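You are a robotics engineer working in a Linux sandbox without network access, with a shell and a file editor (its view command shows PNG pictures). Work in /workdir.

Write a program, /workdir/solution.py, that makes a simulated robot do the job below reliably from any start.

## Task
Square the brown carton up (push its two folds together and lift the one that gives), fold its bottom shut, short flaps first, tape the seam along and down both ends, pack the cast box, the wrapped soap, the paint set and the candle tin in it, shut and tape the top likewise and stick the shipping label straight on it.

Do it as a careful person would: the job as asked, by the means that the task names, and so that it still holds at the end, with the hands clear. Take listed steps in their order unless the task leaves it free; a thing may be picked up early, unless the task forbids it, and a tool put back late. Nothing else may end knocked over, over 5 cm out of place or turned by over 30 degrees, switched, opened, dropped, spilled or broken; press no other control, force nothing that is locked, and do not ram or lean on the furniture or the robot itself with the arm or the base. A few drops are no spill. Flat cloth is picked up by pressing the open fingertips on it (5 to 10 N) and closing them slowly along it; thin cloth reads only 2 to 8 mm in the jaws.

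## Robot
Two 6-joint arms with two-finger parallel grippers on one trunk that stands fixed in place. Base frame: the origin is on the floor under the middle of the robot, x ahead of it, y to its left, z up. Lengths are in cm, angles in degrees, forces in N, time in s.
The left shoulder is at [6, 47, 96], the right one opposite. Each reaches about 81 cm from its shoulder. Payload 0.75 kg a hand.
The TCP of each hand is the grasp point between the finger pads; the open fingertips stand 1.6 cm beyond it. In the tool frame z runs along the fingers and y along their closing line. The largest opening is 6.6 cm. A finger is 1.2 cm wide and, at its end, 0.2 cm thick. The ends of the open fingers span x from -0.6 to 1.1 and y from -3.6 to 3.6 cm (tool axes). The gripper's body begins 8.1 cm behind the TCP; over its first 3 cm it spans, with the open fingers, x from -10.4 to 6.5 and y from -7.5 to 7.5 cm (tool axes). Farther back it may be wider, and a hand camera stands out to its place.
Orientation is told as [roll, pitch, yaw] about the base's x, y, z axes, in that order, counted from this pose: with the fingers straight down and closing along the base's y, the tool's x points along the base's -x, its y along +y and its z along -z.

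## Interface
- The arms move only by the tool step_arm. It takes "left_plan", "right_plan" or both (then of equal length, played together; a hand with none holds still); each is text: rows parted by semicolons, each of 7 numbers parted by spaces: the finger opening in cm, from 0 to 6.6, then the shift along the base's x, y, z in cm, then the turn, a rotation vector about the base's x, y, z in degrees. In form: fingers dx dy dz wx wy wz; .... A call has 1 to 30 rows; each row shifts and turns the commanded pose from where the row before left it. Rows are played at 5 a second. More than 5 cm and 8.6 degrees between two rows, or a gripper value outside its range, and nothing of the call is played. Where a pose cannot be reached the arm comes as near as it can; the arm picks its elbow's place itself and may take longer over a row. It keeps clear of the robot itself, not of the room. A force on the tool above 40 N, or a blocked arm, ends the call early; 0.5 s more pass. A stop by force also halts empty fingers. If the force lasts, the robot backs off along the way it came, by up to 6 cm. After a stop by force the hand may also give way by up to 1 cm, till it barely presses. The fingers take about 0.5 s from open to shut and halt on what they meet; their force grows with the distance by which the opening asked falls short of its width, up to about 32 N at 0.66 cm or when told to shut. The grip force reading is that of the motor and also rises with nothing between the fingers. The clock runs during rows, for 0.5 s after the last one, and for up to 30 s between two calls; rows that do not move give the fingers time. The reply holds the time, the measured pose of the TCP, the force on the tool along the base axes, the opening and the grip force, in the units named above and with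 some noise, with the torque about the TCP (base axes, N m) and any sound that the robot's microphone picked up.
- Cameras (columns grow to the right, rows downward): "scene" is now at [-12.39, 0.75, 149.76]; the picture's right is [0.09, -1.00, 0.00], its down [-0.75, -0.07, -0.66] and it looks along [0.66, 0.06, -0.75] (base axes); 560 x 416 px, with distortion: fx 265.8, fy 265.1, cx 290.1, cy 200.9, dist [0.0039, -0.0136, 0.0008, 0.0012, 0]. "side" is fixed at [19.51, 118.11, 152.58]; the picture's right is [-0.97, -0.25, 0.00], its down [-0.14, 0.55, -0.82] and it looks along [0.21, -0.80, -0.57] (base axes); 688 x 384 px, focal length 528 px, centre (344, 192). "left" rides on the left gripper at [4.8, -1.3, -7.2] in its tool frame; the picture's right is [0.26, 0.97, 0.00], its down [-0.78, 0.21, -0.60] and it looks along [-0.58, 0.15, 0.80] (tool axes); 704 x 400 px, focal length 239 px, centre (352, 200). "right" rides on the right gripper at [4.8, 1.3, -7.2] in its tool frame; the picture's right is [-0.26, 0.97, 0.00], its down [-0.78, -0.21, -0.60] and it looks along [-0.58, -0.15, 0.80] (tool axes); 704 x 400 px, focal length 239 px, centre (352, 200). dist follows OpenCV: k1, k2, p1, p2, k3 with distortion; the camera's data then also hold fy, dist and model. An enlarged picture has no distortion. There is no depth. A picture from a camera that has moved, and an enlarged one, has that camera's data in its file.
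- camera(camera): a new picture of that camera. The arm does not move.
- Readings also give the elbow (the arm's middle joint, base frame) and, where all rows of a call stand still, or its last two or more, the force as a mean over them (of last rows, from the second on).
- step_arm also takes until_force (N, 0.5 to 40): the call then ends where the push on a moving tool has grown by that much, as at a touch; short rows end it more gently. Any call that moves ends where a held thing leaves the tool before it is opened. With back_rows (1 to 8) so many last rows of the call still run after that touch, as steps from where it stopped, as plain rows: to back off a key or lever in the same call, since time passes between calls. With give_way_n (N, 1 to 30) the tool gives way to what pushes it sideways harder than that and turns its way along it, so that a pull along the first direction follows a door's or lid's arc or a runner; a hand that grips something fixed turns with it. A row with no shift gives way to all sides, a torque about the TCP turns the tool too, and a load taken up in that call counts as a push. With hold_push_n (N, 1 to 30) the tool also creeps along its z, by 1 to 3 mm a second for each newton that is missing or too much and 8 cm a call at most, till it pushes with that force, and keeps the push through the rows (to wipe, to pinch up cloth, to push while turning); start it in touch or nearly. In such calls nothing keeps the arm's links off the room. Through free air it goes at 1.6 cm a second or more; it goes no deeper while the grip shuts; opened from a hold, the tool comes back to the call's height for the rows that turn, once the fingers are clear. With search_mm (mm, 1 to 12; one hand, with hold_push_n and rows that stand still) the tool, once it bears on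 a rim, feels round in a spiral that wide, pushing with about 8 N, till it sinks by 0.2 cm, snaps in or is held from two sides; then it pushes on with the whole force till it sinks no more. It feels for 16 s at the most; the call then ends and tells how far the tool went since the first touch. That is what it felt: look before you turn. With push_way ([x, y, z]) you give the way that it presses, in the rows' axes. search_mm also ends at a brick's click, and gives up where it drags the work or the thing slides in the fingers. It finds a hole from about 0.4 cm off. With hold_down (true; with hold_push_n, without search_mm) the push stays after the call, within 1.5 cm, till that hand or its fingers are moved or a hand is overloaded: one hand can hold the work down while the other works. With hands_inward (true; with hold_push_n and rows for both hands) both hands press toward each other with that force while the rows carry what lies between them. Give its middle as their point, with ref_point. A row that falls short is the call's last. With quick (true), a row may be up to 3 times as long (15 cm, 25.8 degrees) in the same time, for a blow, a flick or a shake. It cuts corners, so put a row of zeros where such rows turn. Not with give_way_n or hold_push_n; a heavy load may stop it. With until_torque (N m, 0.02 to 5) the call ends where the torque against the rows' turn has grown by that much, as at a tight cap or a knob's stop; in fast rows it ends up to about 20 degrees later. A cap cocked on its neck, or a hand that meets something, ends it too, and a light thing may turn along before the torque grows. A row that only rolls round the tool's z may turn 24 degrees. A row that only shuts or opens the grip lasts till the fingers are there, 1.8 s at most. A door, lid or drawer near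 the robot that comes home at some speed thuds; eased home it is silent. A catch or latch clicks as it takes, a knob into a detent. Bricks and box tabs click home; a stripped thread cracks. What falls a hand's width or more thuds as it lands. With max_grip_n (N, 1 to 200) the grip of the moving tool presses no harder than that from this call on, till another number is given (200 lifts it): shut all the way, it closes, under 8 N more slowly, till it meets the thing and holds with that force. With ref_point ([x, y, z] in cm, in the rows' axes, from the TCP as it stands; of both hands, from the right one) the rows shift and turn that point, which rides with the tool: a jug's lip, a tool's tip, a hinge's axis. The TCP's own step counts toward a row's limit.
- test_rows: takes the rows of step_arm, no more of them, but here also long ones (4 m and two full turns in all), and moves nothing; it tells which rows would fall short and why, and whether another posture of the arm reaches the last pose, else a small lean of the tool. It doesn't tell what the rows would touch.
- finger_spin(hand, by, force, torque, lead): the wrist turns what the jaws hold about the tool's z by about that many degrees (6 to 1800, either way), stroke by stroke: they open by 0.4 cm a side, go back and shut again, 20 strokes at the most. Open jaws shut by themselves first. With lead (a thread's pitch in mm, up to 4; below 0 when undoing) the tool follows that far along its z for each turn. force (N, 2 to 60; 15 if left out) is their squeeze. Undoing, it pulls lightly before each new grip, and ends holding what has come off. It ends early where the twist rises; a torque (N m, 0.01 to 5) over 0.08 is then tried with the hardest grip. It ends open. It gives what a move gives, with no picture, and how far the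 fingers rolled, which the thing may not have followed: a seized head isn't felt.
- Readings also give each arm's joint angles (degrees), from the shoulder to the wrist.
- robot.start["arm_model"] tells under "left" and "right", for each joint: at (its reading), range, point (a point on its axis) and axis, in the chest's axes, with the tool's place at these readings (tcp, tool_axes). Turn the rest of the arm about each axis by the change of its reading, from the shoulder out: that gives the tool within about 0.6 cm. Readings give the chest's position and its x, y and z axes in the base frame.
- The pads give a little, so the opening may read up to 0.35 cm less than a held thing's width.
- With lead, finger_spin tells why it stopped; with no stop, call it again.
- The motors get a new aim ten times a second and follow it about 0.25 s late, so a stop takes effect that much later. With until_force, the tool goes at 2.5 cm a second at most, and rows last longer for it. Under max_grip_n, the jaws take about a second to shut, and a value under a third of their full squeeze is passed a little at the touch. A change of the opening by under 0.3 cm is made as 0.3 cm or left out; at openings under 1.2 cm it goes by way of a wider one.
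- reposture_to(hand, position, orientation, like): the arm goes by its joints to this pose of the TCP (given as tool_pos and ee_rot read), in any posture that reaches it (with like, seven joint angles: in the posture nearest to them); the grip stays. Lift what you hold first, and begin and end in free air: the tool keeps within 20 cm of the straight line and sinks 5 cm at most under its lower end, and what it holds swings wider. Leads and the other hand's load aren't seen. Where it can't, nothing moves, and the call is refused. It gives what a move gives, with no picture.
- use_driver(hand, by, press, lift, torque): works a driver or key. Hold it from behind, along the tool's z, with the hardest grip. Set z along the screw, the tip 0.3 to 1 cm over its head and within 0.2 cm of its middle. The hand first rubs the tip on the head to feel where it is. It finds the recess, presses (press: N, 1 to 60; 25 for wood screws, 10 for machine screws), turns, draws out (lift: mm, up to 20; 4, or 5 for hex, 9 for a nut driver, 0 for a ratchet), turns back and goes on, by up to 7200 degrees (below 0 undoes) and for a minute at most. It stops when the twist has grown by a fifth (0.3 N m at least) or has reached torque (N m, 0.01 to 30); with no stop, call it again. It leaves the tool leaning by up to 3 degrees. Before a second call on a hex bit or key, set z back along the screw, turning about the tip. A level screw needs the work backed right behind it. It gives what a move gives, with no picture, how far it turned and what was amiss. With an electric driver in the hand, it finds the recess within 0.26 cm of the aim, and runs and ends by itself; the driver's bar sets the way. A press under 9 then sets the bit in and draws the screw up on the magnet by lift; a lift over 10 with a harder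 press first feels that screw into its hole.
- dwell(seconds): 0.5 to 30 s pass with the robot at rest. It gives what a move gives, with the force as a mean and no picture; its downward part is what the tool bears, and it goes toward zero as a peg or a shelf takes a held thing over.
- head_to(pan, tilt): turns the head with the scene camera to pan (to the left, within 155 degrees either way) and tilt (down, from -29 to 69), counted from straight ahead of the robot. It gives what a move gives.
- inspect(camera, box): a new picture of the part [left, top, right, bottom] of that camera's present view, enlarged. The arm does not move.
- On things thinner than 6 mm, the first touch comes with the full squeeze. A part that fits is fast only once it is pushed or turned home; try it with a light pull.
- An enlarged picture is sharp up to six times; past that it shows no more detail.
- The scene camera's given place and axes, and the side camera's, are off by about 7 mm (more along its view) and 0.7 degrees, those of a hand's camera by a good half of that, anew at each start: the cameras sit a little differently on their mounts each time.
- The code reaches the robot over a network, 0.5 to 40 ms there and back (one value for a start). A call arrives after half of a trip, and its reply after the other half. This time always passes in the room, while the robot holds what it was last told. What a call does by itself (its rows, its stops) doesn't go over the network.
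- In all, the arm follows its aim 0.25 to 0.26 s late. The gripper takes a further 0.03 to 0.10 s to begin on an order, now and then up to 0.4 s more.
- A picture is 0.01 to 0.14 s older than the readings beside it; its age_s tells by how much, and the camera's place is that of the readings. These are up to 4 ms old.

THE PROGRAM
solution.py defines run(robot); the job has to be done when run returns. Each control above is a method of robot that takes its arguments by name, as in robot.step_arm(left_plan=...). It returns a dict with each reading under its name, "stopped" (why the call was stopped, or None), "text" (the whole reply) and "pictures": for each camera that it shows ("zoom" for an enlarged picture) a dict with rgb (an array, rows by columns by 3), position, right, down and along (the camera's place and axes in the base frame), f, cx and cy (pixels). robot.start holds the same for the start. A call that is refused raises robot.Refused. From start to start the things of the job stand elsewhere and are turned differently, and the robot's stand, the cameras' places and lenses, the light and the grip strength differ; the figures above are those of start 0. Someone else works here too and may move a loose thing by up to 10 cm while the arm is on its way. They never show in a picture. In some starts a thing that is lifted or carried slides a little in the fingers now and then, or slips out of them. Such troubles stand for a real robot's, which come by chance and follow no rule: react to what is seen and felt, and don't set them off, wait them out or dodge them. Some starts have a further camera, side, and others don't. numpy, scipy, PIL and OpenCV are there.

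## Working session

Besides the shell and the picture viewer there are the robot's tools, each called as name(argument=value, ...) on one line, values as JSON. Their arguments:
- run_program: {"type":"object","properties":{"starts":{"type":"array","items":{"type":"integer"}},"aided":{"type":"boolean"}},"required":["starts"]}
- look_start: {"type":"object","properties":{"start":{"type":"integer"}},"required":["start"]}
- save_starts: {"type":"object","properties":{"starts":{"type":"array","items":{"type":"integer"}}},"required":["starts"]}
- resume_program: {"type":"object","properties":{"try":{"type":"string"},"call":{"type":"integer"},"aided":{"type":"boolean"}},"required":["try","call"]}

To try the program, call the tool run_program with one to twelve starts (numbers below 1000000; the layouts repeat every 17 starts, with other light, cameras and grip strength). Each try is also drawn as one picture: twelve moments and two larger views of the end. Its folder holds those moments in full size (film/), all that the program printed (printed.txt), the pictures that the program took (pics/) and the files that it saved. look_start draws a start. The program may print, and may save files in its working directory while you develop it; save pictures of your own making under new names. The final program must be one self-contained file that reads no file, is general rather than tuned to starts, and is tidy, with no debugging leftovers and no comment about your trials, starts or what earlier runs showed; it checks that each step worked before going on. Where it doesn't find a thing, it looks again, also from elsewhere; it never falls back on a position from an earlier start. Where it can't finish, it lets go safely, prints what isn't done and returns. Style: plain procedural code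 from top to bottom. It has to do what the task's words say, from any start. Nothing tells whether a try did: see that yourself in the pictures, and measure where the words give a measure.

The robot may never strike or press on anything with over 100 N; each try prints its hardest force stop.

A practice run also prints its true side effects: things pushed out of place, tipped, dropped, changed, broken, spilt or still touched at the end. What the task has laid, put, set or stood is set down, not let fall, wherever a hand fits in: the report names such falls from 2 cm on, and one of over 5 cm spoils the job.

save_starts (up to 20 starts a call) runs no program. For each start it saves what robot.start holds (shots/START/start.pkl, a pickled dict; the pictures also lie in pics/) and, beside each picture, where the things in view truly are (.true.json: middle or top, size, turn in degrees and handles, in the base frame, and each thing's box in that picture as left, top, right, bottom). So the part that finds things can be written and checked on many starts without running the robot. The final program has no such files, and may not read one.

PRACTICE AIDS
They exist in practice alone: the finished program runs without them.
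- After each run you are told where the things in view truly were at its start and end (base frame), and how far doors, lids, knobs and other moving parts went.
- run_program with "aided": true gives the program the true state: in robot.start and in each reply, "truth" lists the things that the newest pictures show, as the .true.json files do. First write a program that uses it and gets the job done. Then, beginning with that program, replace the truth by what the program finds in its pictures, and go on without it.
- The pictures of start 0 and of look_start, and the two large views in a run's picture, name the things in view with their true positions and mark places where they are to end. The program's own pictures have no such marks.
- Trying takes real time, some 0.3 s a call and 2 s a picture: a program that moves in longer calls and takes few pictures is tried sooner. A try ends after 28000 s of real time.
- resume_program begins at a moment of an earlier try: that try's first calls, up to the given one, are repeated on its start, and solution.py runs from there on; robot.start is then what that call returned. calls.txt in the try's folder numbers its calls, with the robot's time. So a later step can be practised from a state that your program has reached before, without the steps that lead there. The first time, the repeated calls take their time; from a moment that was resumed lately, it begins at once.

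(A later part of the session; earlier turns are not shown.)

run_program(starts=[357,358,359,360,362,364,366,367,368,369,371,372])

```text
start 357: the program ran to its end; ended at 519 s after 250 calls; force stops 0; side effects: none; picture: runs/097_start357/film.png
truly, at the start (base frame, cm): brown carton middle [42.9, 10.0, 74.2], turned -78.0 degrees; cast box middle [39.6, 32.7, 75.5], turned -108.0 degrees; brown carton inside top [38.8, 9.1, 81.8], turned -78.0 degrees; wrapped soap middle [47.6, 32.6, 75.3], turned -90.0 degrees; paint set middle [39.2, -26.5, 75.6], turned -86.0 degrees; candle tin middle [38.5, 43.7, 75.8], turned -109.0 degrees; shipping label middle [62.8, 43.6, 81.5], turned -102.0 degrees; brown carton back bottom flap middle [37.5, -6.5, 75.1], turned to 0.0 degrees (shut 90.0, open 0.0); brown carton back wall middle [45.9, -4.7, 75.1], turned to 178.0 degrees (shut 90.0, open 0.0); brown carton front bottom flap middle [34.4, 8.2, 74.2], turned to 0.0 degrees (shut 90.0, open 0.0); brown carton left bottom flap middle [34.1, 11.7, 74.8], turned to 0.0 degrees (shut 90.0, open 0.0); brown carton left wall middle [42.2, 13.4, 74.8], turned to 2.0 degrees (shut 90.0, open 0.0); brown carton back top flap middle [54.4, -3.0, 75.1], turned to 0.0 degrees (shut 90.0, open 0.0); brown carton left top flap middle [50.3, 15.1, 74.8], turned to 0.0 degrees (shut 90.0, open 0.0); brown carton front top flap middle [51.3, 11.7, 74.2], turned to 0.0 degrees (shut 90.0, open 0.0); label feeder middle [65.3, 43.1, 77.7], turned -102.0 degrees
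truly, at the end (base frame, cm): brown carton middle [42.1, -21.9, 86.4], turned -50.0 degrees; cast box middle [39.6, 32.7, 75.5], turned -108.0 degrees; brown carton inside top [48.0, -17.0, 90.6], turned -50.0 degrees; wrapped soap middle [47.6, 32.6, 75.3], turned -90.0 degrees; paint set middle [38.4, -27.9, 75.6], turned -81.0 degrees; candle tin middle [38.5, 43.7, 75.8], turned -109.0 degrees; shipping label middle [62.8, 43.6, 81.5], turned -102.0 degrees; brown carton front bottom flap middle [43.8, -20.4, 94.3], turned to 35.8 degrees (shut 90.0, open 0.0); candle jar middle [51.0, -75.5, 77.0], turned -90.0 degrees; brown carton right bottom flap middle [53.0, -22.8, 90.0], turned to 101.7 degrees (shut 90.0, open 0.0)
truly, parts that move: brown carton back bottom flap turns from 90 (shut) to 0 (open) degrees: 0 at the start, -1.5 to 4.4 on the way, 4.3 at the end; brown carton back wall turns from 90 (shut) to 0 (open) degrees: 178 at the start, 45 to 178 on the way, 92 at the end; brown carton front bottom flap turns from 90 (shut) to 0 (open) degrees: 0 at the start, -2.3 to 73 on the way, 35.8 at the end; brown carton left bottom flap turns from 90 (shut) to 0 (open) degrees: 0 at the start, 0 to 170.5 on the way, 100.4 at the end; brown carton left wall turns from 90 (shut) to 0 (open) degrees: 2 at the start, 2 to 135 on the way, 88 at the end; brown carton back top flap turns from 90 (shut) to 0 (open) degrees: 0 at the start, -0.8 to 1.5 on the way, 1.3 at the end; brown carton left top flap turns from 90 (shut) to 0 (open) degrees: 0 at the start, 0 to 0 on the way, -0 at the end; brown carton front top flap turns from 90 (shut) to 0 (open) degrees: 0 at the start, 0 to 3.7 on the way, 0.6 at the end
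Stopped: the flaps do not fold shut. Not done: shutting and taping the bottom, turning it over, packing, shutting and taping the top, sticking the label on.

start 358: the program ran to its end; ended at 1012 s after 520 calls; force stops 0; side effects: none; picture: runs/097_start358/film.png
truly, at the start (base frame, cm): brown carton middle [32.7, -12.4, 74.2], turned -61.0 degrees; cast box middle [27.0, 10.8, 75.5], turned -88.0 degrees; brown carton inside top [29.1, -14.4, 81.8], turned -61.0 degrees; wrapped soap middle [37.3, 16.9, 75.3], turned 11.0 degrees; paint set middle [26.4, -44.4, 75.6], turned -85.0 degrees; candle tin middle [26.5, 32.8, 75.8], turned 105.0 degrees; shipping label middle [53.3, 16.7, 81.5], turned -76.0 degrees; brown carton left wall middle [31.0, -9.3, 74.8], turned to 2.0 degrees (shut 90.0, open 0.0); brown carton left bottom flap middle [23.8, -13.3, 74.8], turned to 0.0 degrees (shut 90.0, open 0.0); brown carton front bottom flap middle [25.2, -16.6, 74.2], turned to 0.0 degrees (shut 90.0, open 0.0); brown carton back wall middle [40.0, -25.5, 75.1], turned to 178.0 degrees (shut 90.0, open 0.0); brown carton back bottom flap middle [32.5, -29.7, 75.1], turned to 0.0 degrees (shut 90.0, open 0.0); brown carton left top flap middle [38.2, -5.3, 74.8], turned to 0.0 degrees (shut 90.0, open 0.0); brown carton front top flap middle [40.3, -8.2, 74.2], turned to 0.0 degrees (shut 90.0, open 0.0); brown carton back top flap middle [47.6, -21.3, 75.1], turned to 0.0 degrees (shut 90.0, open 0.0); label feeder middle [55.8, 17.3, 77.7], turned -76.0 degrees
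truly, at the end (base frame, cm): brown carton middle [36.6, -19.1, 79.0], turned 166.0 degrees; cast box middle [41.1, -13.8, 76.1], turned -107.0 degrees; brown carton inside top [38.4, -11.7, 74.8], turned 166.0 degrees; wrapped soap middle [33.5, -13.3, 76.0], turned -103.0 degrees; paint set middle [39.2, -13.1, 79.0], turned 68.0 degrees; candle tin middle [37.1, -6.7, 76.5], turned -58.0 degrees; shipping label middle [39.1, -8.5, 84.0], turned -104.0 degrees; red tape gun middle [48.1, -48.7, 76.9], turned 19.0 degrees
truly, parts that move: brown carton left wall turns from 90 (shut) to 0 (open) degrees: 2 at the start, 2 to 135 on the way, 90.3 at the end; brown carton left bottom flap turns from 90 (shut) to 0 (open) degrees: 0 at the start, -1.5 to 167.9 on the way, 89.7 at the end; brown carton front bottom flap turns from 90 (shut) to 0 (open) degrees: 0 at the start, 0 to 90.9 on the way, 90 at the end; brown carton back wall turns from 90 (shut) to 0 (open) degrees: 178 at the start, 45 to 178 on the way, 89.7 at the end; brown carton back bottom flap turns from 90 (shut) to 0 (open) degrees: 0 at the start, 0 to 90.8 on the way, 90 at the end; brown carton left top flap turns from 90 (shut) to 0 (open) degrees: 0 at the start, -1.5 to 138 on the way, 90 at the end; brown carton front top flap turns from 90 (shut) to 0 (open) degrees: 0 at the start, -1.2 to 90.3 on the way, 90 at the end; brown carton back top flap turns from 90 (shut) to 0 (open) degrees: 0 at the start, -116.6 to 90.3 on the way, 90.3 at the end
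Finished.

start 359: the program ran to its end; ended at 948 s after 461 calls; force stops 1, the hardest at 40 N; side effects: none; picture: runs/097_start359/film.png
truly, at the start (base frame, cm): brown carton middle [36.4, 4.0, 74.2], turned -102.0 degrees; cast box middle [34.3, 25.6, 75.5], turned 50.0 degrees; brown carton inside top [32.3, 4.8, 81.8], turned -102.0 degrees; wrapped soap middle [29.3, 37.9, 75.3], turned -9.0 degrees; paint set middle [22.9, -32.3, 75.6], turned -76.0 degrees; candle tin middle [47.3, 42.6, 75.8], turned 169.0 degrees; shipping label middle [51.3, 21.5, 81.5], turned -95.0 degrees; brown carton left wall middle [37.2, 7.4, 74.8], turned to 2.0 degrees (shut 90.0, open 0.0); brown carton back wall middle [33.2, -10.7, 75.1], turned to 178.0 degrees (shut 90.0, open 0.0); brown carton front bottom flap middle [28.0, 5.8, 74.2], turned to 0.0 degrees (shut 90.0, open 0.0); brown carton front top flap middle [44.8, 2.1, 74.2], turned to 0.0 degrees (shut 90.0, open 0.0); brown carton left bottom flap middle [29.1, 9.1, 74.8], turned to 0.0 degrees (shut 90.0, open 0.0); brown carton left top flap middle [45.2, 5.6, 74.8], turned to 0.0 degrees (shut 90.0, open 0.0); brown carton back bottom flap middle [24.8, -8.9, 75.1], turned to 0.0 degrees (shut 90.0, open 0.0); brown carton back top flap middle [41.7, -12.5, 75.1], turned to 0.0 degrees (shut 90.0, open 0.0); label feeder middle [53.9, 21.3, 77.7], turned -95.0 degrees
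truly, at the end (base frame, cm): brown carton middle [36.6, -13.9, 79.0], turned 162.0 degrees; cast box middle [40.8, -9.1, 76.1], turned -107.0 degrees; brown carton inside top [38.9, -6.6, 74.8], turned 162.0 degrees; paint set middle [39.9, -8.1, 79.1], turned -106.0 degrees; candle tin middle [37.6, -1.3, 76.5], turned 34.0 degrees; shipping label middle [40.3, -3.3, 84.0], turned -107.0 degrees; red tape gun middle [43.0, -40.3, 76.9], turned 44.0 degrees; candle jar middle [36.0, -85.5, 77.0], turned -90.0 degrees
truly, parts that move: brown carton left wall turns from 90 (shut) to 0 (open) degrees: 2 at the start, 2 to 135 on the way, 88.6 at the end; brown carton back wall turns from 90 (shut) to 0 (open) degrees: 178 at the start, 45 to 178 on the way, 91.4 at the end; brown carton front bottom flap turns from 90 (shut) to 0 (open) degrees: 0 at the start, 0 to 91.2 on the way, 90 at the end; brown carton front top flap turns from 90 (shut) to 0 (open) degrees: 0 at the start, -1.2 to 90.8 on the way, 90.6 at the end; brown carton left bottom flap turns from 90 (shut) to 0 (open) degrees: 0 at the start, -1.4 to 169.4 on the way, 89.7 at the end; brown carton left top flap turns from 90 (shut) to 0 (open) degrees: 0 at the start, -1.4 to 171.1 on the way, 100 at the end; brown carton back bottom flap turns from 90 (shut) to 0 (open) degrees: 0 at the start, -0.7 to 90.8 on the way, 90 at the end; brown carton back top flap turns from 90 (shut) to 0 (open) degrees: 0 at the start, -121.5 to 90.6 on the way, 90.5 at the end
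Finished.

start 360: the program ran to its end; ended at 1312 s after 980 calls; force stops 0; side effects: order paints on the floor; picture: runs/097_start360/film.png
truly, at the start (base frame, cm): brown carton middle [39.5, -15.3, 74.2], turned -64.0 degrees; cast box middle [30.8, 26.5, 75.5], turned 46.0 degrees; brown carton inside top [35.7, -17.2, 81.8], turned -64.0 degrees; wrapped soap middle [28.6, 10.8, 75.3], turned -73.0 degrees; paint set middle [23.4, -33.4, 75.6], turned -103.0 degrees; candle tin middle [41.3, 27.5, 75.8], turned -148.0 degrees; shipping label middle [40.7, 11.0, 81.5], turned -126.0 degrees; brown carton front bottom flap middle [31.7, -19.1, 74.2], turned to 0.0 degrees (shut 90.0, open 0.0); brown carton left bottom flap middle [30.5, -15.7, 74.8], turned to 0.0 degrees (shut 90.0, open 0.0); brown carton back bottom flap middle [38.2, -32.6, 75.1], turned to 0.0 degrees (shut 90.0, open 0.0); label feeder middle [42.8, 9.5, 77.7], turned -126.0 degrees; brown carton left wall middle [37.9, -12.2, 74.8], turned to 2.0 degrees (shut 90.0, open 0.0); brown carton back wall middle [46.0, -28.8, 75.1], turned to 178.0 degrees (shut 90.0, open 0.0); brown carton left top flap middle [45.4, -8.6, 74.8], turned to 0.0 degrees (shut 90.0, open 0.0); brown carton front top flap middle [47.2, -11.6, 74.2], turned to 0.0 degrees (shut 90.0, open 0.0); brown carton back top flap middle [53.7, -25.1, 75.1], turned to 0.0 degrees (shut 90.0, open 0.0)
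truly, at the end (base frame, cm): brown carton middle [30.7, -13.0, 79.0], turned 149.0 degrees; cast box middle [35.8, -8.8, 76.1], turned 57.0 degrees; brown carton inside top [34.6, -6.3, 74.8], turned 149.0 degrees; wrapped soap middle [29.3, -6.4, 76.0], turned -118.0 degrees; paint set middle [-3.9, -32.0, 1.6], turned -91.0 degrees; candle tin middle [34.3, -1.3, 76.5], turned 92.0 degrees; shipping label middle [40.6, 11.7, 81.5], turned -124.0 degrees; red tape gun middle [45.7, -55.1, 76.9], turned 36.0 degrees
truly, parts that move: brown carton front bottom flap turns from 90 (shut) to 0 (open) degrees: 0 at the start, 0 to 91.1 on the way, 90.3 at the end; brown carton left bottom flap turns from 90 (shut) to 0 (open) degrees: 0 at the start, -0.8 to 169.7 on the way, 90 at the end; brown carton back bottom flap turns from 90 (shut) to 0 (open) degrees: 0 at the start, 0 to 90.9 on the way, 90.2 at the end; brown carton left wall turns from 90 (shut) to 0 (open) degrees: 2 at the start, 2 to 135 on the way, 89.8 at the end; brown carton back wall turns from 90 (shut) to 0 (open) degrees: 178 at the start, 45 to 178 on the way, 90.2 at the end; brown carton left top flap turns from 90 (shut) to 0 (open) degrees: 0 at the start, -0.9 to 1.5 on the way, -0.7 at the end; brown carton front top flap turns from 90 (shut) to 0 (open) degrees: 0 at the start, -1.9 to 1.2 on the way, 0.4 at the end; brown carton back top flap turns from 90 (shut) to 0 (open) degrees: 0 at the start, -116.3 to 1.1 on the way, -58.7 at the end
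Stopped: I cannot pack the paint set. Not done: packing, shutting and taping the top, sticking the label on.

start 362: the program ran to its end; ended at 860 s after 446 calls; force stops 0; side effects: none; picture: runs/097_start362/film.png
truly, at the start (base frame, cm): brown carton middle [35.5, -2.5, 74.2], turned -90.0 degrees; cast box middle [25.5, 17.5, 75.5], turned -88.0 degrees; brown carton inside top [31.3, -2.5, 81.8], turned -90.0 degrees; wrapped soap middle [36.0, 25.9, 75.3], turned 129.0 degrees; paint set middle [24.5, -37.0, 75.6], turned -88.0 degrees; candle tin middle [30.4, 36.7, 75.8], turned 179.0 degrees; shipping label middle [47.5, 23.0, 81.5], turned -90.0 degrees; label feeder middle [50.1, 23.0, 77.7], turned -90.0 degrees; brown carton back bottom flap middle [26.9, -17.5, 75.1], turned to 0.0 degrees (shut 90.0, open 0.0); brown carton front bottom flap middle [26.9, -2.5, 74.2], turned to 0.0 degrees (shut 90.0, open 0.0); brown carton left bottom flap middle [27.3, 1.0, 74.8], turned to 0.0 degrees (shut 90.0, open 0.0); brown carton back wall middle [35.5, -17.5, 75.1], turned to 178.0 degrees (shut 90.0, open 0.0); brown carton left wall middle [35.5, 1.0, 74.8], turned to 2.0 degrees (shut 90.0, open 0.0); brown carton back top flap middle [44.1, -17.5, 75.1], turned to 0.0 degrees (shut 90.0, open 0.0); brown carton left top flap middle [43.7, 1.0, 74.8], turned to 0.0 degrees (shut 90.0, open 0.0); brown carton front top flap middle [44.1, -2.5, 74.2], turned to 0.0 degrees (shut 90.0, open 0.0)
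truly, at the end (base frame, cm): brown carton middle [35.6, -14.5, 79.0], turned 161.0 degrees; cast box middle [39.9, -9.7, 76.1], turned -109.0 degrees; brown carton inside top [38.1, -7.2, 74.8], turned 161.0 degrees; wrapped soap middle [32.6, -8.3, 76.0], turned 72.0 degrees; paint set middle [38.9, -8.8, 79.1], turned -108.0 degrees; candle tin middle [36.7, -2.2, 76.4], turned 71.0 degrees; shipping label middle [38.5, -4.2, 84.0], turned -110.0 degrees; red tape gun middle [43.4, -45.1, 76.9], turned 37.0 degrees
truly, parts that move: brown carton back bottom flap turns from 90 (shut) to 0 (open) degrees: 0 at the start, 0 to 90.5 on the way, 90 at the end; brown carton front bottom flap turns from 90 (shut) to 0 (open) degrees: 0 at the start, 0 to 90.5 on the way, 90 at the end; brown carton left bottom flap turns from 90 (shut) to 0 (open) degrees: 0 at the start, -2.2 to 172 on the way, 89.7 at the end; brown carton back wall turns from 90 (shut) to 0 (open) degrees: 178 at the start, 45 to 178 on the way, 92.6 at the end; brown carton left wall turns from 90 (shut) to 0 (open) degrees: 2 at the start, 2 to 135 on the way, 87.4 at the end; brown carton back top flap turns from 90 (shut) to 0 (open) degrees: 0 at the start, -119.1 to 90.4 on the way, 90.3 at the end; brown carton left top flap turns from 90 (shut) to 0 (open) degrees: 0 at the start, -1.5 to 171 on the way, 98.7 at the end; brown carton front top flap turns from 90 (shut) to 0 (open) degrees: 0 at the start, -0.7 to 90.5 on the way, 90.3 at the end
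Finished.

start 364: the program ran to its end; ended at 1123 s after 534 calls; force stops 0; side effects: none; picture: runs/097_start364/film.png
truly, at the start (base frame, cm): brown carton middle [31.8, -5.5, 74.2], turned -94.0 degrees; cast box middle [25.9, 20.0, 75.5], turned -113.0 degrees; brown carton inside top [27.6, -5.2, 81.8], turned -94.0 degrees; wrapped soap middle [37.6, 21.9, 75.3], turned 90.0 degrees; paint set middle [29.0, -36.6, 75.6], turned -65.0 degrees; candle tin middle [28.1, 34.4, 75.8], turned 0.0 degrees; shipping label middle [51.4, 22.3, 81.5], turned -62.0 degrees; label feeder middle [53.7, 23.5, 77.7], turned -62.0 degrees; brown carton left bottom flap middle [23.8, -1.4, 74.8], turned to 0.0 degrees (shut 90.0, open 0.0); brown carton front bottom flap middle [23.2, -4.9, 74.2], turned to 0.0 degrees (shut 90.0, open 0.0); brown carton left wall middle [32.0, -2.0, 74.8], turned to 2.0 degrees (shut 90.0, open 0.0); brown carton back bottom flap middle [22.2, -19.9, 75.1], turned to 0.0 degrees (shut 90.0, open 0.0); brown carton back wall middle [30.8, -20.4, 75.1], turned to 178.0 degrees (shut 90.0, open 0.0); brown carton left top flap middle [40.3, -2.5, 74.8], turned to 0.0 degrees (shut 90.0, open 0.0); brown carton front top flap middle [40.4, -6.0, 74.2], turned to 0.0 degrees (shut 90.0, open 0.0); brown carton back top flap middle [39.5, -21.0, 75.1], turned to 0.0 degrees (shut 90.0, open 0.0)
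truly, at the end (base frame, cm): brown carton middle [38.4, -16.8, 79.0], turned 167.0 degrees; cast box middle [42.0, -12.2, 76.1], turned -103.0 degrees; brown carton inside top [40.1, -9.3, 74.8], turned 167.0 degrees; wrapped soap middle [35.1, -11.2, 76.0], turned 78.0 degrees; paint set middle [41.2, -10.9, 79.1], turned -106.0 degrees; candle tin middle [38.7, -4.3, 76.4], turned -163.0 degrees; shipping label middle [39.9, -6.6, 84.0], turned -102.0 degrees; red tape gun middle [54.0, -47.0, 76.9], turned 16.0 degrees
truly, parts that move: brown carton left bottom flap turns from 90 (shut) to 0 (open) degrees: 0 at the start, -1.3 to 167.4 on the way, 89.7 at the end; brown carton front bottom flap turns from 90 (shut) to 0 (open) degrees: 0 at the start, 0 to 91 on the way, 90 at the end; brown carton left wall turns from 90 (shut) to 0 (open) degrees: 2 at the start, 2 to 135 on the way, 89.6 at the end; brown carton back bottom flap turns from 90 (shut) to 0 (open) degrees: 0 at the start, 0 to 90.8 on the way, 90 at the end; brown carton back wall turns from 90 (shut) to 0 (open) degrees: 178 at the start, 45 to 178 on the way, 90.4 at the end; brown carton left top flap turns from 90 (shut) to 0 (open) degrees: 0 at the start, -1.4 to 169.9 on the way, 100.1 at the end; brown carton front top flap turns from 90 (shut) to 0 (open) degrees: 0 at the start, -1.2 to 91 on the way, 90.1 at the end; brown carton back top flap turns from 90 (shut) to 0 (open) degrees: 0 at the start, -117.9 to 90.8 on the way, 90.3 at the end
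Finished.

start 366: the program ran to its end; ended at 876 s after 447 calls; force stops 0; side effects: none; picture: runs/097_start366/film.png
truly, at the start (base frame, cm): cast box middle [23.1, 18.2, 75.5], turned -88.0 degrees; brown carton inside top [28.1, -1.4, 81.8], turned -78.0 degrees; wrapped soap middle [42.0, 16.7, 75.3], turned 92.0 degrees; paint set middle [23.8, -37.0, 75.6], turned -84.0 degrees; candle tin middle [28.8, 30.3, 75.8], turned 69.0 degrees; shipping label middle [53.0, 25.3, 81.5], turned -118.0 degrees; brown carton front bottom flap middle [23.8, -2.4, 74.2], turned to 0.0 degrees (shut 90.0, open 0.0); brown carton left bottom flap middle [23.4, 1.1, 74.8], turned to 0.0 degrees (shut 90.0, open 0.0); brown carton left wall middle [31.5, 2.9, 74.8], turned to 2.0 degrees (shut 90.0, open 0.0); brown carton back bottom flap middle [27.1, -17.0, 75.1], turned to 0.0 degrees (shut 90.0, open 0.0); brown carton back wall middle [35.5, -15.1, 75.1], turned to 178.0 degrees (shut 90.0, open 0.0); label feeder middle [55.3, 24.1, 77.7], turned -118.0 degrees; brown carton front top flap middle [40.7, 1.4, 74.2], turned to 0.0 degrees (shut 90.0, open 0.0); brown carton left top flap middle [39.5, 4.7, 74.8], turned to 0.0 degrees (shut 90.0, open 0.0); brown carton back top flap middle [43.9, -13.3, 75.1], turned to 0.0 degrees (shut 90.0, open 0.0)
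truly, at the end (base frame, cm): brown carton middle [36.1, -14.3, 79.0], turned 162.0 degrees; cast box middle [40.1, -9.9, 76.1], turned -108.0 degrees; brown carton inside top [38.5, -7.0, 74.8], turned 162.0 degrees; wrapped soap middle [33.4, -8.2, 76.0], turned 72.0 degrees; paint set middle [39.6, -8.8, 79.1], turned -110.0 degrees; candle tin middle [37.4, -2.1, 76.4], turned -36.0 degrees; shipping label middle [39.6, -3.2, 84.0], turned -108.0 degrees; red tape gun middle [45.1, -48.2, 76.9], turned 41.0 degrees
truly, parts that move: brown carton front bottom flap turns from 90 (shut) to 0 (open) degrees: 0 at the start, 0 to 91 on the way, 90 at the end; brown carton left bottom flap turns from 90 (shut) to 0 (open) degrees: 0 at the start, -1.8 to 167.9 on the way, 89.7 at the end; brown carton left wall turns from 90 (shut) to 0 (open) degrees: 2 at the start, 2 to 135 on the way, 89.9 at the end; brown carton back bottom flap turns from 90 (shut) to 0 (open) degrees: 0 at the start, -0.1 to 90.8 on the way, 90 at the end; brown carton back wall turns from 90 (shut) to 0 (open) degrees: 178 at the start, 45 to 178 on the way, 90.1 at the end; brown carton front top flap turns from 90 (shut) to 0 (open) degrees: 0 at the start, -1.1 to 90.8 on the way, 90.4 at the end; brown carton left top flap turns from 90 (shut) to 0 (open) degrees: 0 at the start, -1.5 to 168.3 on the way, 98.1 at the end; brown carton back top flap turns from 90 (shut) to 0 (open) degrees: 0 at the start, -117.2 to 90.8 on the way, 90.4 at the end
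Finished.

start 367: the program ran to its end; ended at 1060 s after 542 calls; force stops 0; side effects: none; picture: runs/097_start367/film.png
truly, at the start (base frame, cm): cast box middle [30.4, 16.9, 75.5], turned -149.0 degrees; brown carton inside top [25.1, -18.1, 81.8], turned -68.0 degrees; wrapped soap middle [34.8, 6.1, 75.3], turned 45.0 degrees; paint set middle [22.0, -46.4, 75.6], turned -85.0 degrees; candle tin middle [38.5, 31.1, 75.8], turned 73.0 degrees; shipping label middle [49.3, 10.4, 81.5], turned -72.0 degrees; brown carton back wall middle [34.7, -30.4, 75.1], turned to 178.0 degrees (shut 90.0, open 0.0); brown carton back top flap middle [42.7, -27.1, 75.1], turned to 0.0 degrees (shut 90.0, open 0.0); brown carton back bottom flap middle [26.7, -33.6, 75.1], turned to 0.0 degrees (shut 90.0, open 0.0); label feeder middle [51.8, 11.2, 77.7], turned -72.0 degrees; brown carton left top flap middle [35.3, -10.1, 74.8], turned to 0.0 degrees (shut 90.0, open 0.0); brown carton front top flap middle [37.0, -13.2, 74.2], turned to 0.0 degrees (shut 90.0, open 0.0); brown carton left wall middle [27.7, -13.3, 74.8], turned to 2.0 degrees (shut 90.0, open 0.0); brown carton front bottom flap middle [21.0, -19.8, 74.2], turned to 0.0 degrees (shut 90.0, open 0.0); brown carton left bottom flap middle [20.0, -16.4, 74.8], turned to 0.0 degrees (shut 90.0, open 0.0); leaflet middle [69.1, -23.7, 87.3], turned -94.0 degrees
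truly, at the end (base frame, cm): brown carton middle [30.9, -23.4, 79.0], turned 156.0 degrees; cast box middle [35.1, -20.5, 76.1], turned -114.0 degrees; brown carton inside top [34.0, -16.4, 74.8], turned 156.0 degrees; wrapped soap middle [29.0, -18.1, 76.0], turned -114.0 degrees; paint set middle [34.5, -19.7, 79.1], turned -115.0 degrees; candle tin middle [33.3, -12.6, 76.4], turned -38.0 degrees; shipping label middle [34.7, -13.6, 83.9], turned -114.0 degrees; red tape gun middle [45.5, -56.5, 76.9], turned 13.0 degrees; brown carton front top flap middle [32.5, -20.0, 83.7], turned to 91.1 degrees (shut 90.0, open 0.0); brown carton left top flap middle [40.9, -19.4, 82.6], turned to 102.2 degrees (shut 90.0, open 0.0)
truly, parts that move: brown carton back wall turns from 90 (shut) to 0 (open) degrees: 178 at the start, 45 to 178 on the way, 89.5 at the end; brown carton back top flap turns from 90 (shut) to 0 (open) degrees: 0 at the start, -117.5 to 91.2 on the way, 91 at the end; brown carton back bottom flap turns from 90 (shut) to 0 (open) degrees: 0 at the start, -1.2 to 90.9 on the way, 90 at the end; brown carton left top flap turns from 90 (shut) to 0 (open) degrees: 0 at the start, -1.5 to 170 on the way, 102.2 at the end; brown carton front top flap turns from 90 (shut) to 0 (open) degrees: 0 at the start, -4 to 91.7 on the way, 91.1 at the end; brown carton left wall turns from 90 (shut) to 0 (open) degrees: 2 at the start, 2 to 135 on the way, 90.4 at the end; brown carton front bottom flap turns from 90 (shut) to 0 (open) degrees: 0 at the start, 0 to 91.2 on the way, 90 at the end; brown carton left bottom flap turns from 90 (shut) to 0 (open) degrees: 0 at the start, -0.5 to 169.7 on the way, 89.7 at the end
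Finished.

start 368: the program ran to its end; ended at 853 s after 424 calls; force stops 0; side effects: none; picture: runs/097_start368/film.png
truly, at the start (base frame, cm): brown carton middle [36.7, 6.3, 74.2], turned -86.0 degrees; cast box middle [25.5, 25.1, 75.5], turned -113.0 degrees; brown carton inside top [32.5, 6.0, 81.8], turned -86.0 degrees; wrapped soap middle [35.7, 46.4, 75.3], turned -97.0 degrees; paint set middle [23.5, -31.2, 75.6], turned -77.0 degrees; candle tin middle [42.9, 34.3, 75.8], turned 36.0 degrees; shipping label middle [55.2, 29.6, 81.5], turned -72.0 degrees; brown carton front bottom flap middle [28.1, 5.6, 74.2], turned to 0.0 degrees (shut 90.0, open 0.0); brown carton left bottom flap middle [28.2, 9.2, 74.8], turned to 0.0 degrees (shut 90.0, open 0.0); brown carton back bottom flap middle [29.2, -9.3, 75.1], turned to 0.0 degrees (shut 90.0, open 0.0); brown carton left wall middle [36.4, 9.8, 74.8], turned to 2.0 degrees (shut 90.0, open 0.0); brown carton back wall middle [37.8, -8.6, 75.1], turned to 178.0 degrees (shut 90.0, open 0.0); brown carton right bottom flap middle [29.9, -12.8, 74.4], turned to -0.0 degrees (shut 90.0, open 0.0); brown carton right wall middle [38.1, -12.1, 74.4], turned to 2.0 degrees (shut 90.0, open 0.0); brown carton front top flap middle [45.3, 7.0, 74.2], turned to 0.0 degrees (shut 90.0, open 0.0); brown carton left top flap middle [44.6, 10.5, 74.8], turned to 0.0 degrees (shut 90.0, open 0.0)
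truly, at the end (base frame, cm): brown carton middle [35.2, -12.8, 79.0], turned 157.0 degrees; cast box middle [40.1, -8.7, 76.1], turned -115.0 degrees; brown carton inside top [38.2, -5.7, 74.8], turned 157.0 degrees; wrapped soap middle [33.1, -6.0, 76.0], turned 68.0 degrees; paint set middle [39.1, -7.3, 79.5], turned 66.0 degrees; candle tin middle [37.9, -0.5, 76.4], turned -74.0 degrees; shipping label middle [39.4, -3.4, 84.0], turned -116.0 degrees; red tape gun middle [43.4, -39.5, 76.9], turned 24.0 degrees; candle jar middle [36.0, -80.5, 77.0], turned -90.0 degrees; candle jar middle [45.5, -80.5, 77.0], turned -90.0 degrees
truly, parts that move: brown carton front bottom flap turns from 90 (shut) to 0 (open) degrees: 0 at the start, 0 to 91 on the way, 90 at the end; brown carton left bottom flap turns from 90 (shut) to 0 (open) degrees: 0 at the start, -1.8 to 166.3 on the way, 89.7 at the end; brown carton back bottom flap turns from 90 (shut) to 0 (open) degrees: 0 at the start, -0.6 to 90.8 on the way, 90 at the end; brown carton left wall turns from 90 (shut) to 0 (open) degrees: 2 at the start, 2 to 135 on the way, 89.4 at the end; brown carton back wall turns from 90 (shut) to 0 (open) degrees: 178 at the start, 45 to 178 on the way, 90.6 at the end; brown carton right bottom flap turns from 90 (shut) to 0 (open) degrees: -0 at the start, -2.5 to 167.8 on the way, 89.7 at the end; brown carton right wall turns from 90 (shut) to 0 (open) degrees: 2 at the start, 2 to 135 on the way, 89.4 at the end; brown carton front top flap turns from 90 (shut) to 0 (open) degrees: 0 at the start, -1 to 90.8 on the way, 90.4 at the end
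Finished.

start 369: the program ran to its end; ended at 978 s after 457 calls; force stops 0; side effects: none; picture: runs/097_start369/film.png
truly, at the start (base frame, cm): brown carton middle [35.4, -4.7, 74.2], turned -70.0 degrees; cast box middle [30.7, 17.3, 75.5], turned 102.0 degrees; brown carton inside top [31.4, -6.2, 81.8], turned -70.0 degrees; wrapped soap middle [39.7, 15.3, 75.3], turned -71.0 degrees; paint set middle [27.2, -38.6, 75.6], turned -92.0 degrees; candle tin middle [54.2, 14.5, 75.8], turned -126.0 degrees; shipping label middle [37.6, 32.4, 81.5], turned -91.0 degrees; brown carton back wall middle [40.5, -18.8, 75.1], turned to 178.0 degrees (shut 90.0, open 0.0); brown carton back bottom flap middle [32.4, -21.8, 75.1], turned to 0.0 degrees (shut 90.0, open 0.0); brown carton back top flap middle [48.6, -15.9, 75.1], turned to 0.0 degrees (shut 90.0, open 0.0); brown carton left wall middle [34.2, -1.4, 74.8], turned to 2.0 degrees (shut 90.0, open 0.0); brown carton left top flap middle [41.9, 1.4, 74.8], turned to 0.0 degrees (shut 90.0, open 0.0); brown carton front bottom flap middle [27.3, -7.7, 74.2], turned to 0.0 degrees (shut 90.0, open 0.0); brown carton left bottom flap middle [26.4, -4.3, 74.8], turned to 0.0 degrees (shut 90.0, open 0.0); label feeder middle [40.2, 32.3, 77.7], turned -91.0 degrees; brown carton front top flap middle [43.5, -1.8, 74.2], turned to 0.0 degrees (shut 90.0, open 0.0)
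truly, at the end (base frame, cm): brown carton middle [36.4, -16.1, 79.0], turned 168.0 degrees; cast box middle [39.2, -11.1, 76.1], turned 76.0 degrees; brown carton inside top [38.0, -8.6, 74.8], turned 168.0 degrees; wrapped soap middle [32.8, -10.5, 76.0], turned -101.0 degrees; paint set middle [39.2, -10.1, 79.2], turned -104.0 degrees; candle tin middle [36.3, -3.9, 76.5], turned 132.0 degrees; shipping label middle [39.4, -5.6, 84.0], turned -104.0 degrees; red tape gun middle [48.9, -48.2, 76.9], turned 18.0 degrees; label feeder middle [40.1, 32.3, 77.7], turned -91.0 degrees
truly, parts that move: brown carton back wall turns from 90 (shut) to 0 (open) degrees: 178 at the start, 45 to 178 on the way, 90.5 at the end; brown carton back bottom flap turns from 90 (shut) to 0 (open) degrees: 0 at the start, -0.6 to 90.9 on the way, 90 at the end; brown carton back top flap turns from 90 (shut) to 0 (open) degrees: 0 at the start, -121.8 to 90.7 on the way, 90.3 at the end; brown carton left wall turns from 90 (shut) to 0 (open) degrees: 2 at the start, 2 to 135 on the way, 89.5 at the end; brown carton left top flap turns from 90 (shut) to 0 (open) degrees: 0 at the start, -1.5 to 167.3 on the way, 97.4 at the end; brown carton front bottom flap turns from 90 (shut) to 0 (open) degrees: 0 at the start, 0 to 91.5 on the way, 90 at the end; brown carton left bottom flap turns from 90 (shut) to 0 (open) degrees: 0 at the start, -2.1 to 167.4 on the way, 89.7 at the end; brown carton front top flap turns from 90 (shut) to 0 (open) degrees: 0 at the start, -0.6 to 90.8 on the way, 90.2 at the end
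Finished.

start 371: the program ran to its end; ended at 1086 s after 537 calls; force stops 1, the hardest at 40 N; side effects: none; picture: runs/097_start371/film.png
truly, at the start (base frame, cm): cast box middle [39.6, 28.5, 75.5], turned 8.0 degrees; brown carton inside top [26.9, 1.4, 81.8], turned -89.0 degrees; wrapped soap middle [36.6, 18.1, 75.3], turned -6.0 degrees; paint set middle [22.7, -34.1, 75.6], turned -77.0 degrees; candle tin middle [26.5, 24.0, 75.8], turned -77.0 degrees; shipping label middle [52.4, 29.4, 81.5], turned -103.0 degrees; label feeder middle [54.9, 28.8, 77.7], turned -103.0 degrees; brown carton back wall middle [31.2, -13.6, 75.1], turned to 178.0 degrees (shut 90.0, open 0.0); brown carton back bottom flap middle [22.6, -13.7, 75.1], turned to 0.0 degrees (shut 90.0, open 0.0); brown carton left wall middle [31.0, 4.9, 74.8], turned to 2.0 degrees (shut 90.0, open 0.0); brown carton front bottom flap middle [22.4, 1.3, 74.2], turned to 0.0 degrees (shut 90.0, open 0.0); brown carton left bottom flap middle [22.8, 4.8, 74.8], turned to 0.0 degrees (shut 90.0, open 0.0); brown carton back top flap middle [39.9, -13.5, 75.1], turned to 0.0 degrees (shut 90.0, open 0.0); brown carton front top flap middle [39.7, 1.5, 74.2], turned to 0.0 degrees (shut 90.0, open 0.0); brown carton left top flap middle [39.3, 5.0, 74.8], turned to 0.0 degrees (shut 90.0, open 0.0)
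truly, at the end (base frame, cm): brown carton middle [36.2, -13.7, 79.0], turned 163.0 degrees; cast box middle [40.4, -8.7, 76.1], turned -108.0 degrees; brown carton inside top [38.5, -6.4, 74.8], turned 163.0 degrees; wrapped soap middle [33.7, -6.8, 76.0], turned -106.0 degrees; paint set middle [39.7, -8.0, 79.4], turned 69.0 degrees; candle tin middle [37.7, -1.1, 76.4], turned 117.0 degrees; shipping label middle [39.7, -3.1, 84.0], turned -107.0 degrees; red tape gun middle [44.2, -42.6, 76.9], turned 30.0 degrees; candle jar middle [36.0, -85.5, 77.0], turned -90.0 degrees
truly, parts that move: brown carton back wall turns from 90 (shut) to 0 (open) degrees: 178 at the start, 45 to 178 on the way, 89.9 at the end; brown carton back bottom flap turns from 90 (shut) to 0 (open) degrees: 0 at the start, 0 to 90.6 on the way, 90 at the end; brown carton left wall turns from 90 (shut) to 0 (open) degrees: 2 at the start, 2 to 135 on the way, 90.1 at the end; brown carton front bottom flap turns from 90 (shut) to 0 (open) degrees: 0 at the start, 0 to 90.8 on the way, 90 at the end; brown carton left bottom flap turns from 90 (shut) to 0 (open) degrees: 0 at the start, -1.5 to 167.7 on the way, 89.7 at the end; brown carton back top flap turns from 90 (shut) to 0 (open) degrees: 0 at the start, -119.7 to 90.7 on the way, 90.1 at the end; brown carton front top flap turns from 90 (shut) to 0 (open) degrees: 0 at the start, -1.8 to 90.7 on the way, 90.3 at the end; brown carton left top flap turns from 90 (shut) to 0 (open) degrees: 0 at the start, -1.5 to 168 on the way, 96.8 at the end
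Finished.

start 372: the program ran to its end; ended at 1011 s after 496 calls; force stops 0; side effects: none; picture: runs/097_start372/film.png
truly, at the start (base frame, cm): brown carton middle [35.5, -12.5, 74.2], turned -90.0 degrees; cast box middle [25.5, 7.5, 75.5], turned -88.0 degrees; brown carton inside top [31.3, -12.5, 81.8], turned -90.0 degrees; wrapped soap middle [37.5, 7.0, 75.3], turned 151.0 degrees; paint set middle [24.5, -47.0, 75.6], turned -88.0 degrees; candle tin middle [36.1, 21.9, 75.8], turned 41.0 degrees; shipping label middle [47.5, 13.0, 81.5], turned -90.0 degrees; brown carton back wall middle [35.5, -27.5, 75.1], turned to 178.0 degrees (shut 90.0, open 0.0); brown carton back top flap middle [44.1, -27.5, 75.1], turned to 0.0 degrees (shut 90.0, open 0.0); label feeder middle [50.1, 13.0, 77.7], turned -90.0 degrees; brown carton left wall middle [35.5, -9.0, 74.8], turned to 2.0 degrees (shut 90.0, open 0.0); brown carton back bottom flap middle [26.9, -27.5, 75.1], turned to 0.0 degrees (shut 90.0, open 0.0); brown carton right wall middle [35.5, -31.0, 74.4], turned to 2.0 degrees (shut 90.0, open 0.0); brown carton front top flap middle [44.1, -12.5, 74.2], turned to 0.0 degrees (shut 90.0, open 0.0); brown carton left top flap middle [43.7, -9.0, 74.8], turned to 0.0 degrees (shut 90.0, open 0.0); brown carton front bottom flap middle [26.9, -12.5, 74.2], turned to 0.0 degrees (shut 90.0, open 0.0)
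truly, at the end (base frame, cm): brown carton middle [35.7, -18.9, 79.0], turned 165.0 degrees; cast box middle [39.9, -14.0, 76.1], turned -105.0 degrees; brown carton inside top [37.7, -11.4, 74.8], turned 165.0 degrees; wrapped soap middle [33.1, -13.0, 76.0], turned -104.0 degrees; paint set middle [38.7, -13.1, 79.1], turned 74.0 degrees; candle tin middle [36.5, -6.2, 76.4], turned -91.0 degrees; shipping label middle [38.6, -8.4, 84.0], turned -104.0 degrees; red tape gun middle [43.6, -54.2, 76.9], turned 33.0 degrees
truly, parts that move: brown carton back wall turns from 90 (shut) to 0 (open) degrees: 178 at the start, 45 to 178 on the way, 90.7 at the end; brown carton back top flap turns from 90 (shut) to 0 (open) degrees: 0 at the start, -121 to 90.9 on the way, 90.8 at the end; brown carton left wall turns from 90 (shut) to 0 (open) degrees: 2 at the start, 2 to 135 on the way, 89.3 at the end; brown carton back bottom flap turns from 90 (shut) to 0 (open) degrees: 0 at the start, -3.7 to 90.9 on the way, 90 at the end; brown carton right wall turns from 90 (shut) to 0 (open) degrees: 2 at the start, 2 to 135 on the way, 89.3 at the end; brown carton front top flap turns from 90 (shut) to 0 (open) degrees: 0 at the start, -1.1 to 91.2 on the way, 90.8 at the end; brown carton left top flap turns from 90 (shut) to 0 (open) degrees: 0 at the start, -1.5 to 170.6 on the way, 100 at the end; brown carton front bottom flap turns from 90 (shut) to 0 (open) degrees: 0 at the start, 0 to 91.3 on the way, 90 at the end
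Finished.
```

View /workdir/runs/097_start357/film.png

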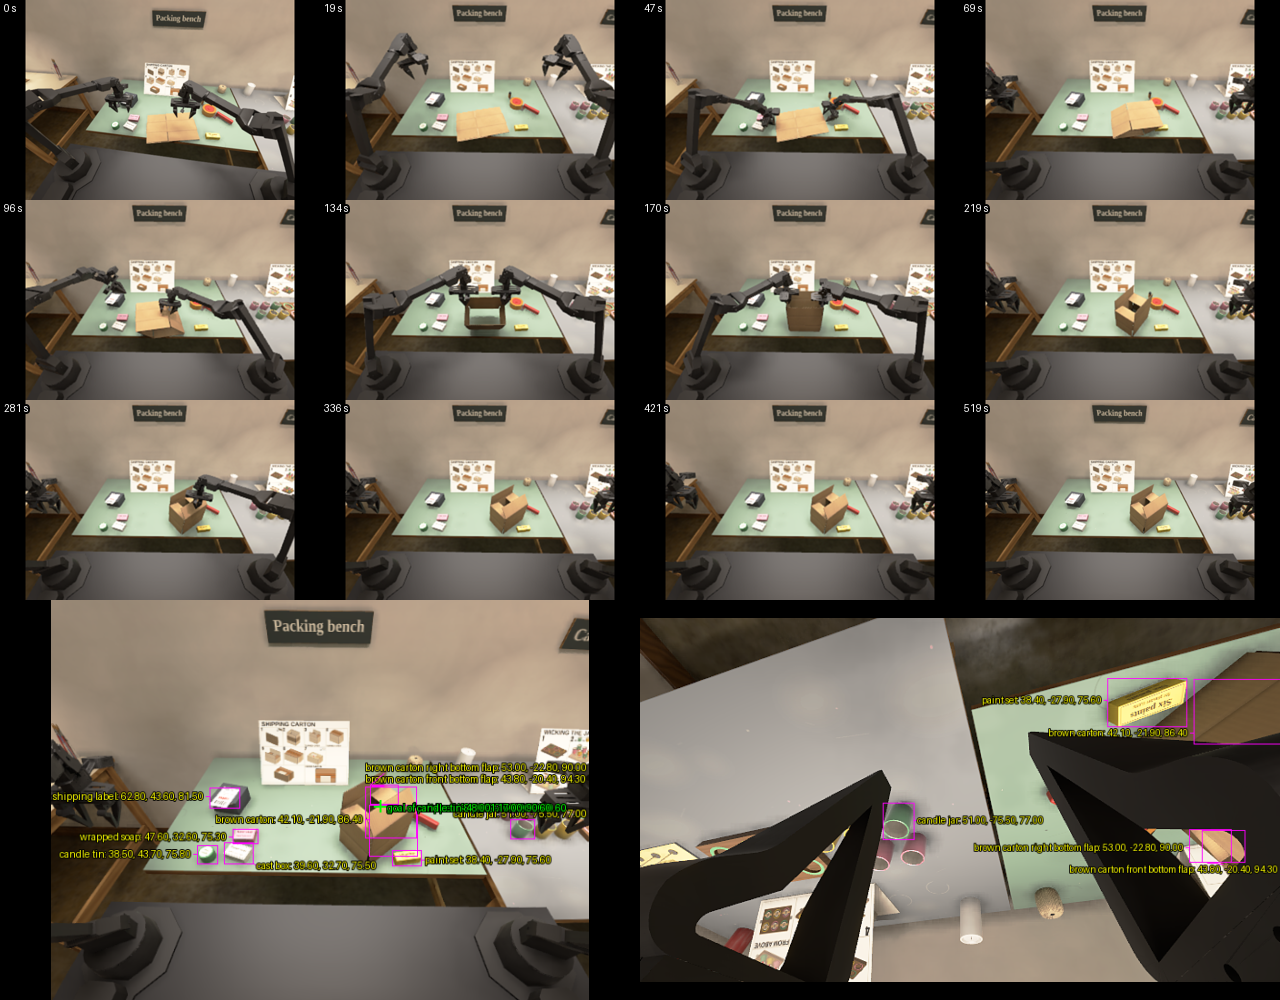

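View /workdir/runs/097_start360/film.png

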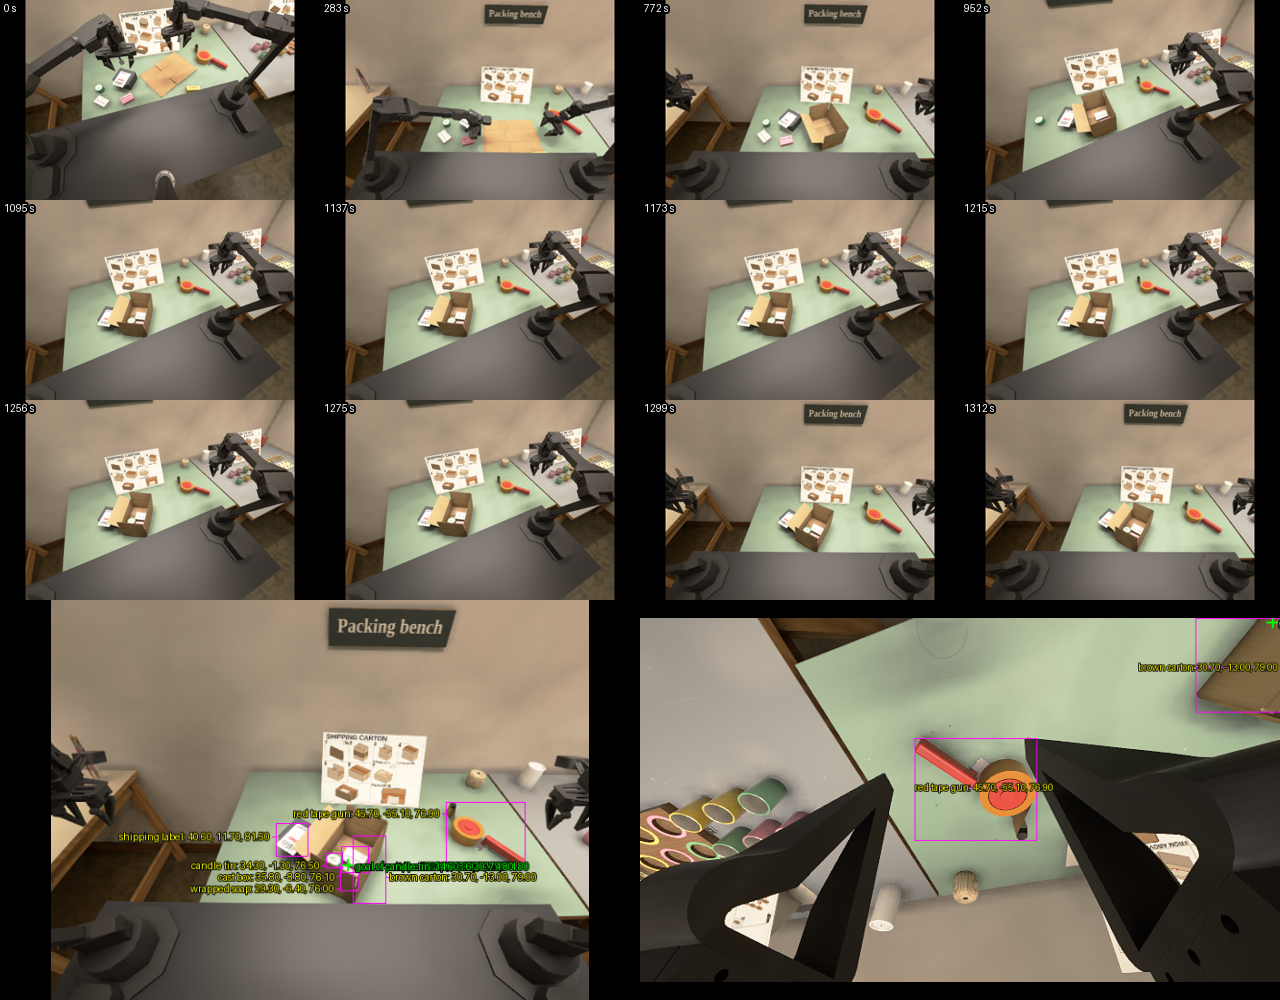

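```bash
cd /workdir; ls runs/097_start357/ runs/097_start357/pics | head -80 | tr '\n' ' '; sed -n 100,112p runs/097_start357/calls.txt | cut -c1-250
```

```text
runs/097_start357/: calls.txt film film.png pics printed.txt solution.py  runs/097_start357/pics: 000_left.json 000_left.png 000_right.json 000_right.png 000_scene.json 000_scene.png 000_side.json 000_side.png 002_scene.json 002_scene.png 004_zoom.json 004_zoom.png 005_zoom.json 005_zoom.png 008_zoom.json 008_zoom.png 009_zoom.json 009_zoom.png 011_zoom.json 011_zoom.png 012_zoom.json 012_zoom.png 015_zoom.json 015_zoom.png 016_zoom.json 016_zoom.png 018_zoom.json 018_zoom.png 019_zoom.json 019_zoom.png 022_zoom.json 022_zoom.png 023_zoom.json 023_zoom.png 025_zoom.json 025_zoom.png 026_zoom.json 026_zoom.png 029_zoom.json 029_zoom.png 030_zoom.json 030_zoom.png 033_zoom.json 033_zoom.png 034_zoom.json 034_zoom.png 035_zoom.json 035_zoom.png 036_zoom.json 036_zoom.png 049_zoom.json 049_zoom.png 056_zoom.json 056_zoom.png 079_zoom.json 079_zoom.png 092_zoom.json 092_zoom.png 095_zoom.json 095_zoom.png 096_zoom.json 096_zoom.png 099_zoom.json 099_zoom.png 109_zoom.json 109_zoom.png 110_zoom.json 110_zoom.png 112_zoom.json 112_zoom.png 124_zoom.json 100 219.1 s step_arm
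101 219.1 s inspect
102 219.4 s inspect
103 224.2 s step_arm
104 225.5 s step_arm
105 226.8 s step_arm
106 228.2 s step_arm
107 233.2 s step_arm
108 234.6 s step_arm
109 239.6 s step_arm
110 239.6 s inspect
111 240.3 s inspect
112 241.1 s inspect
```

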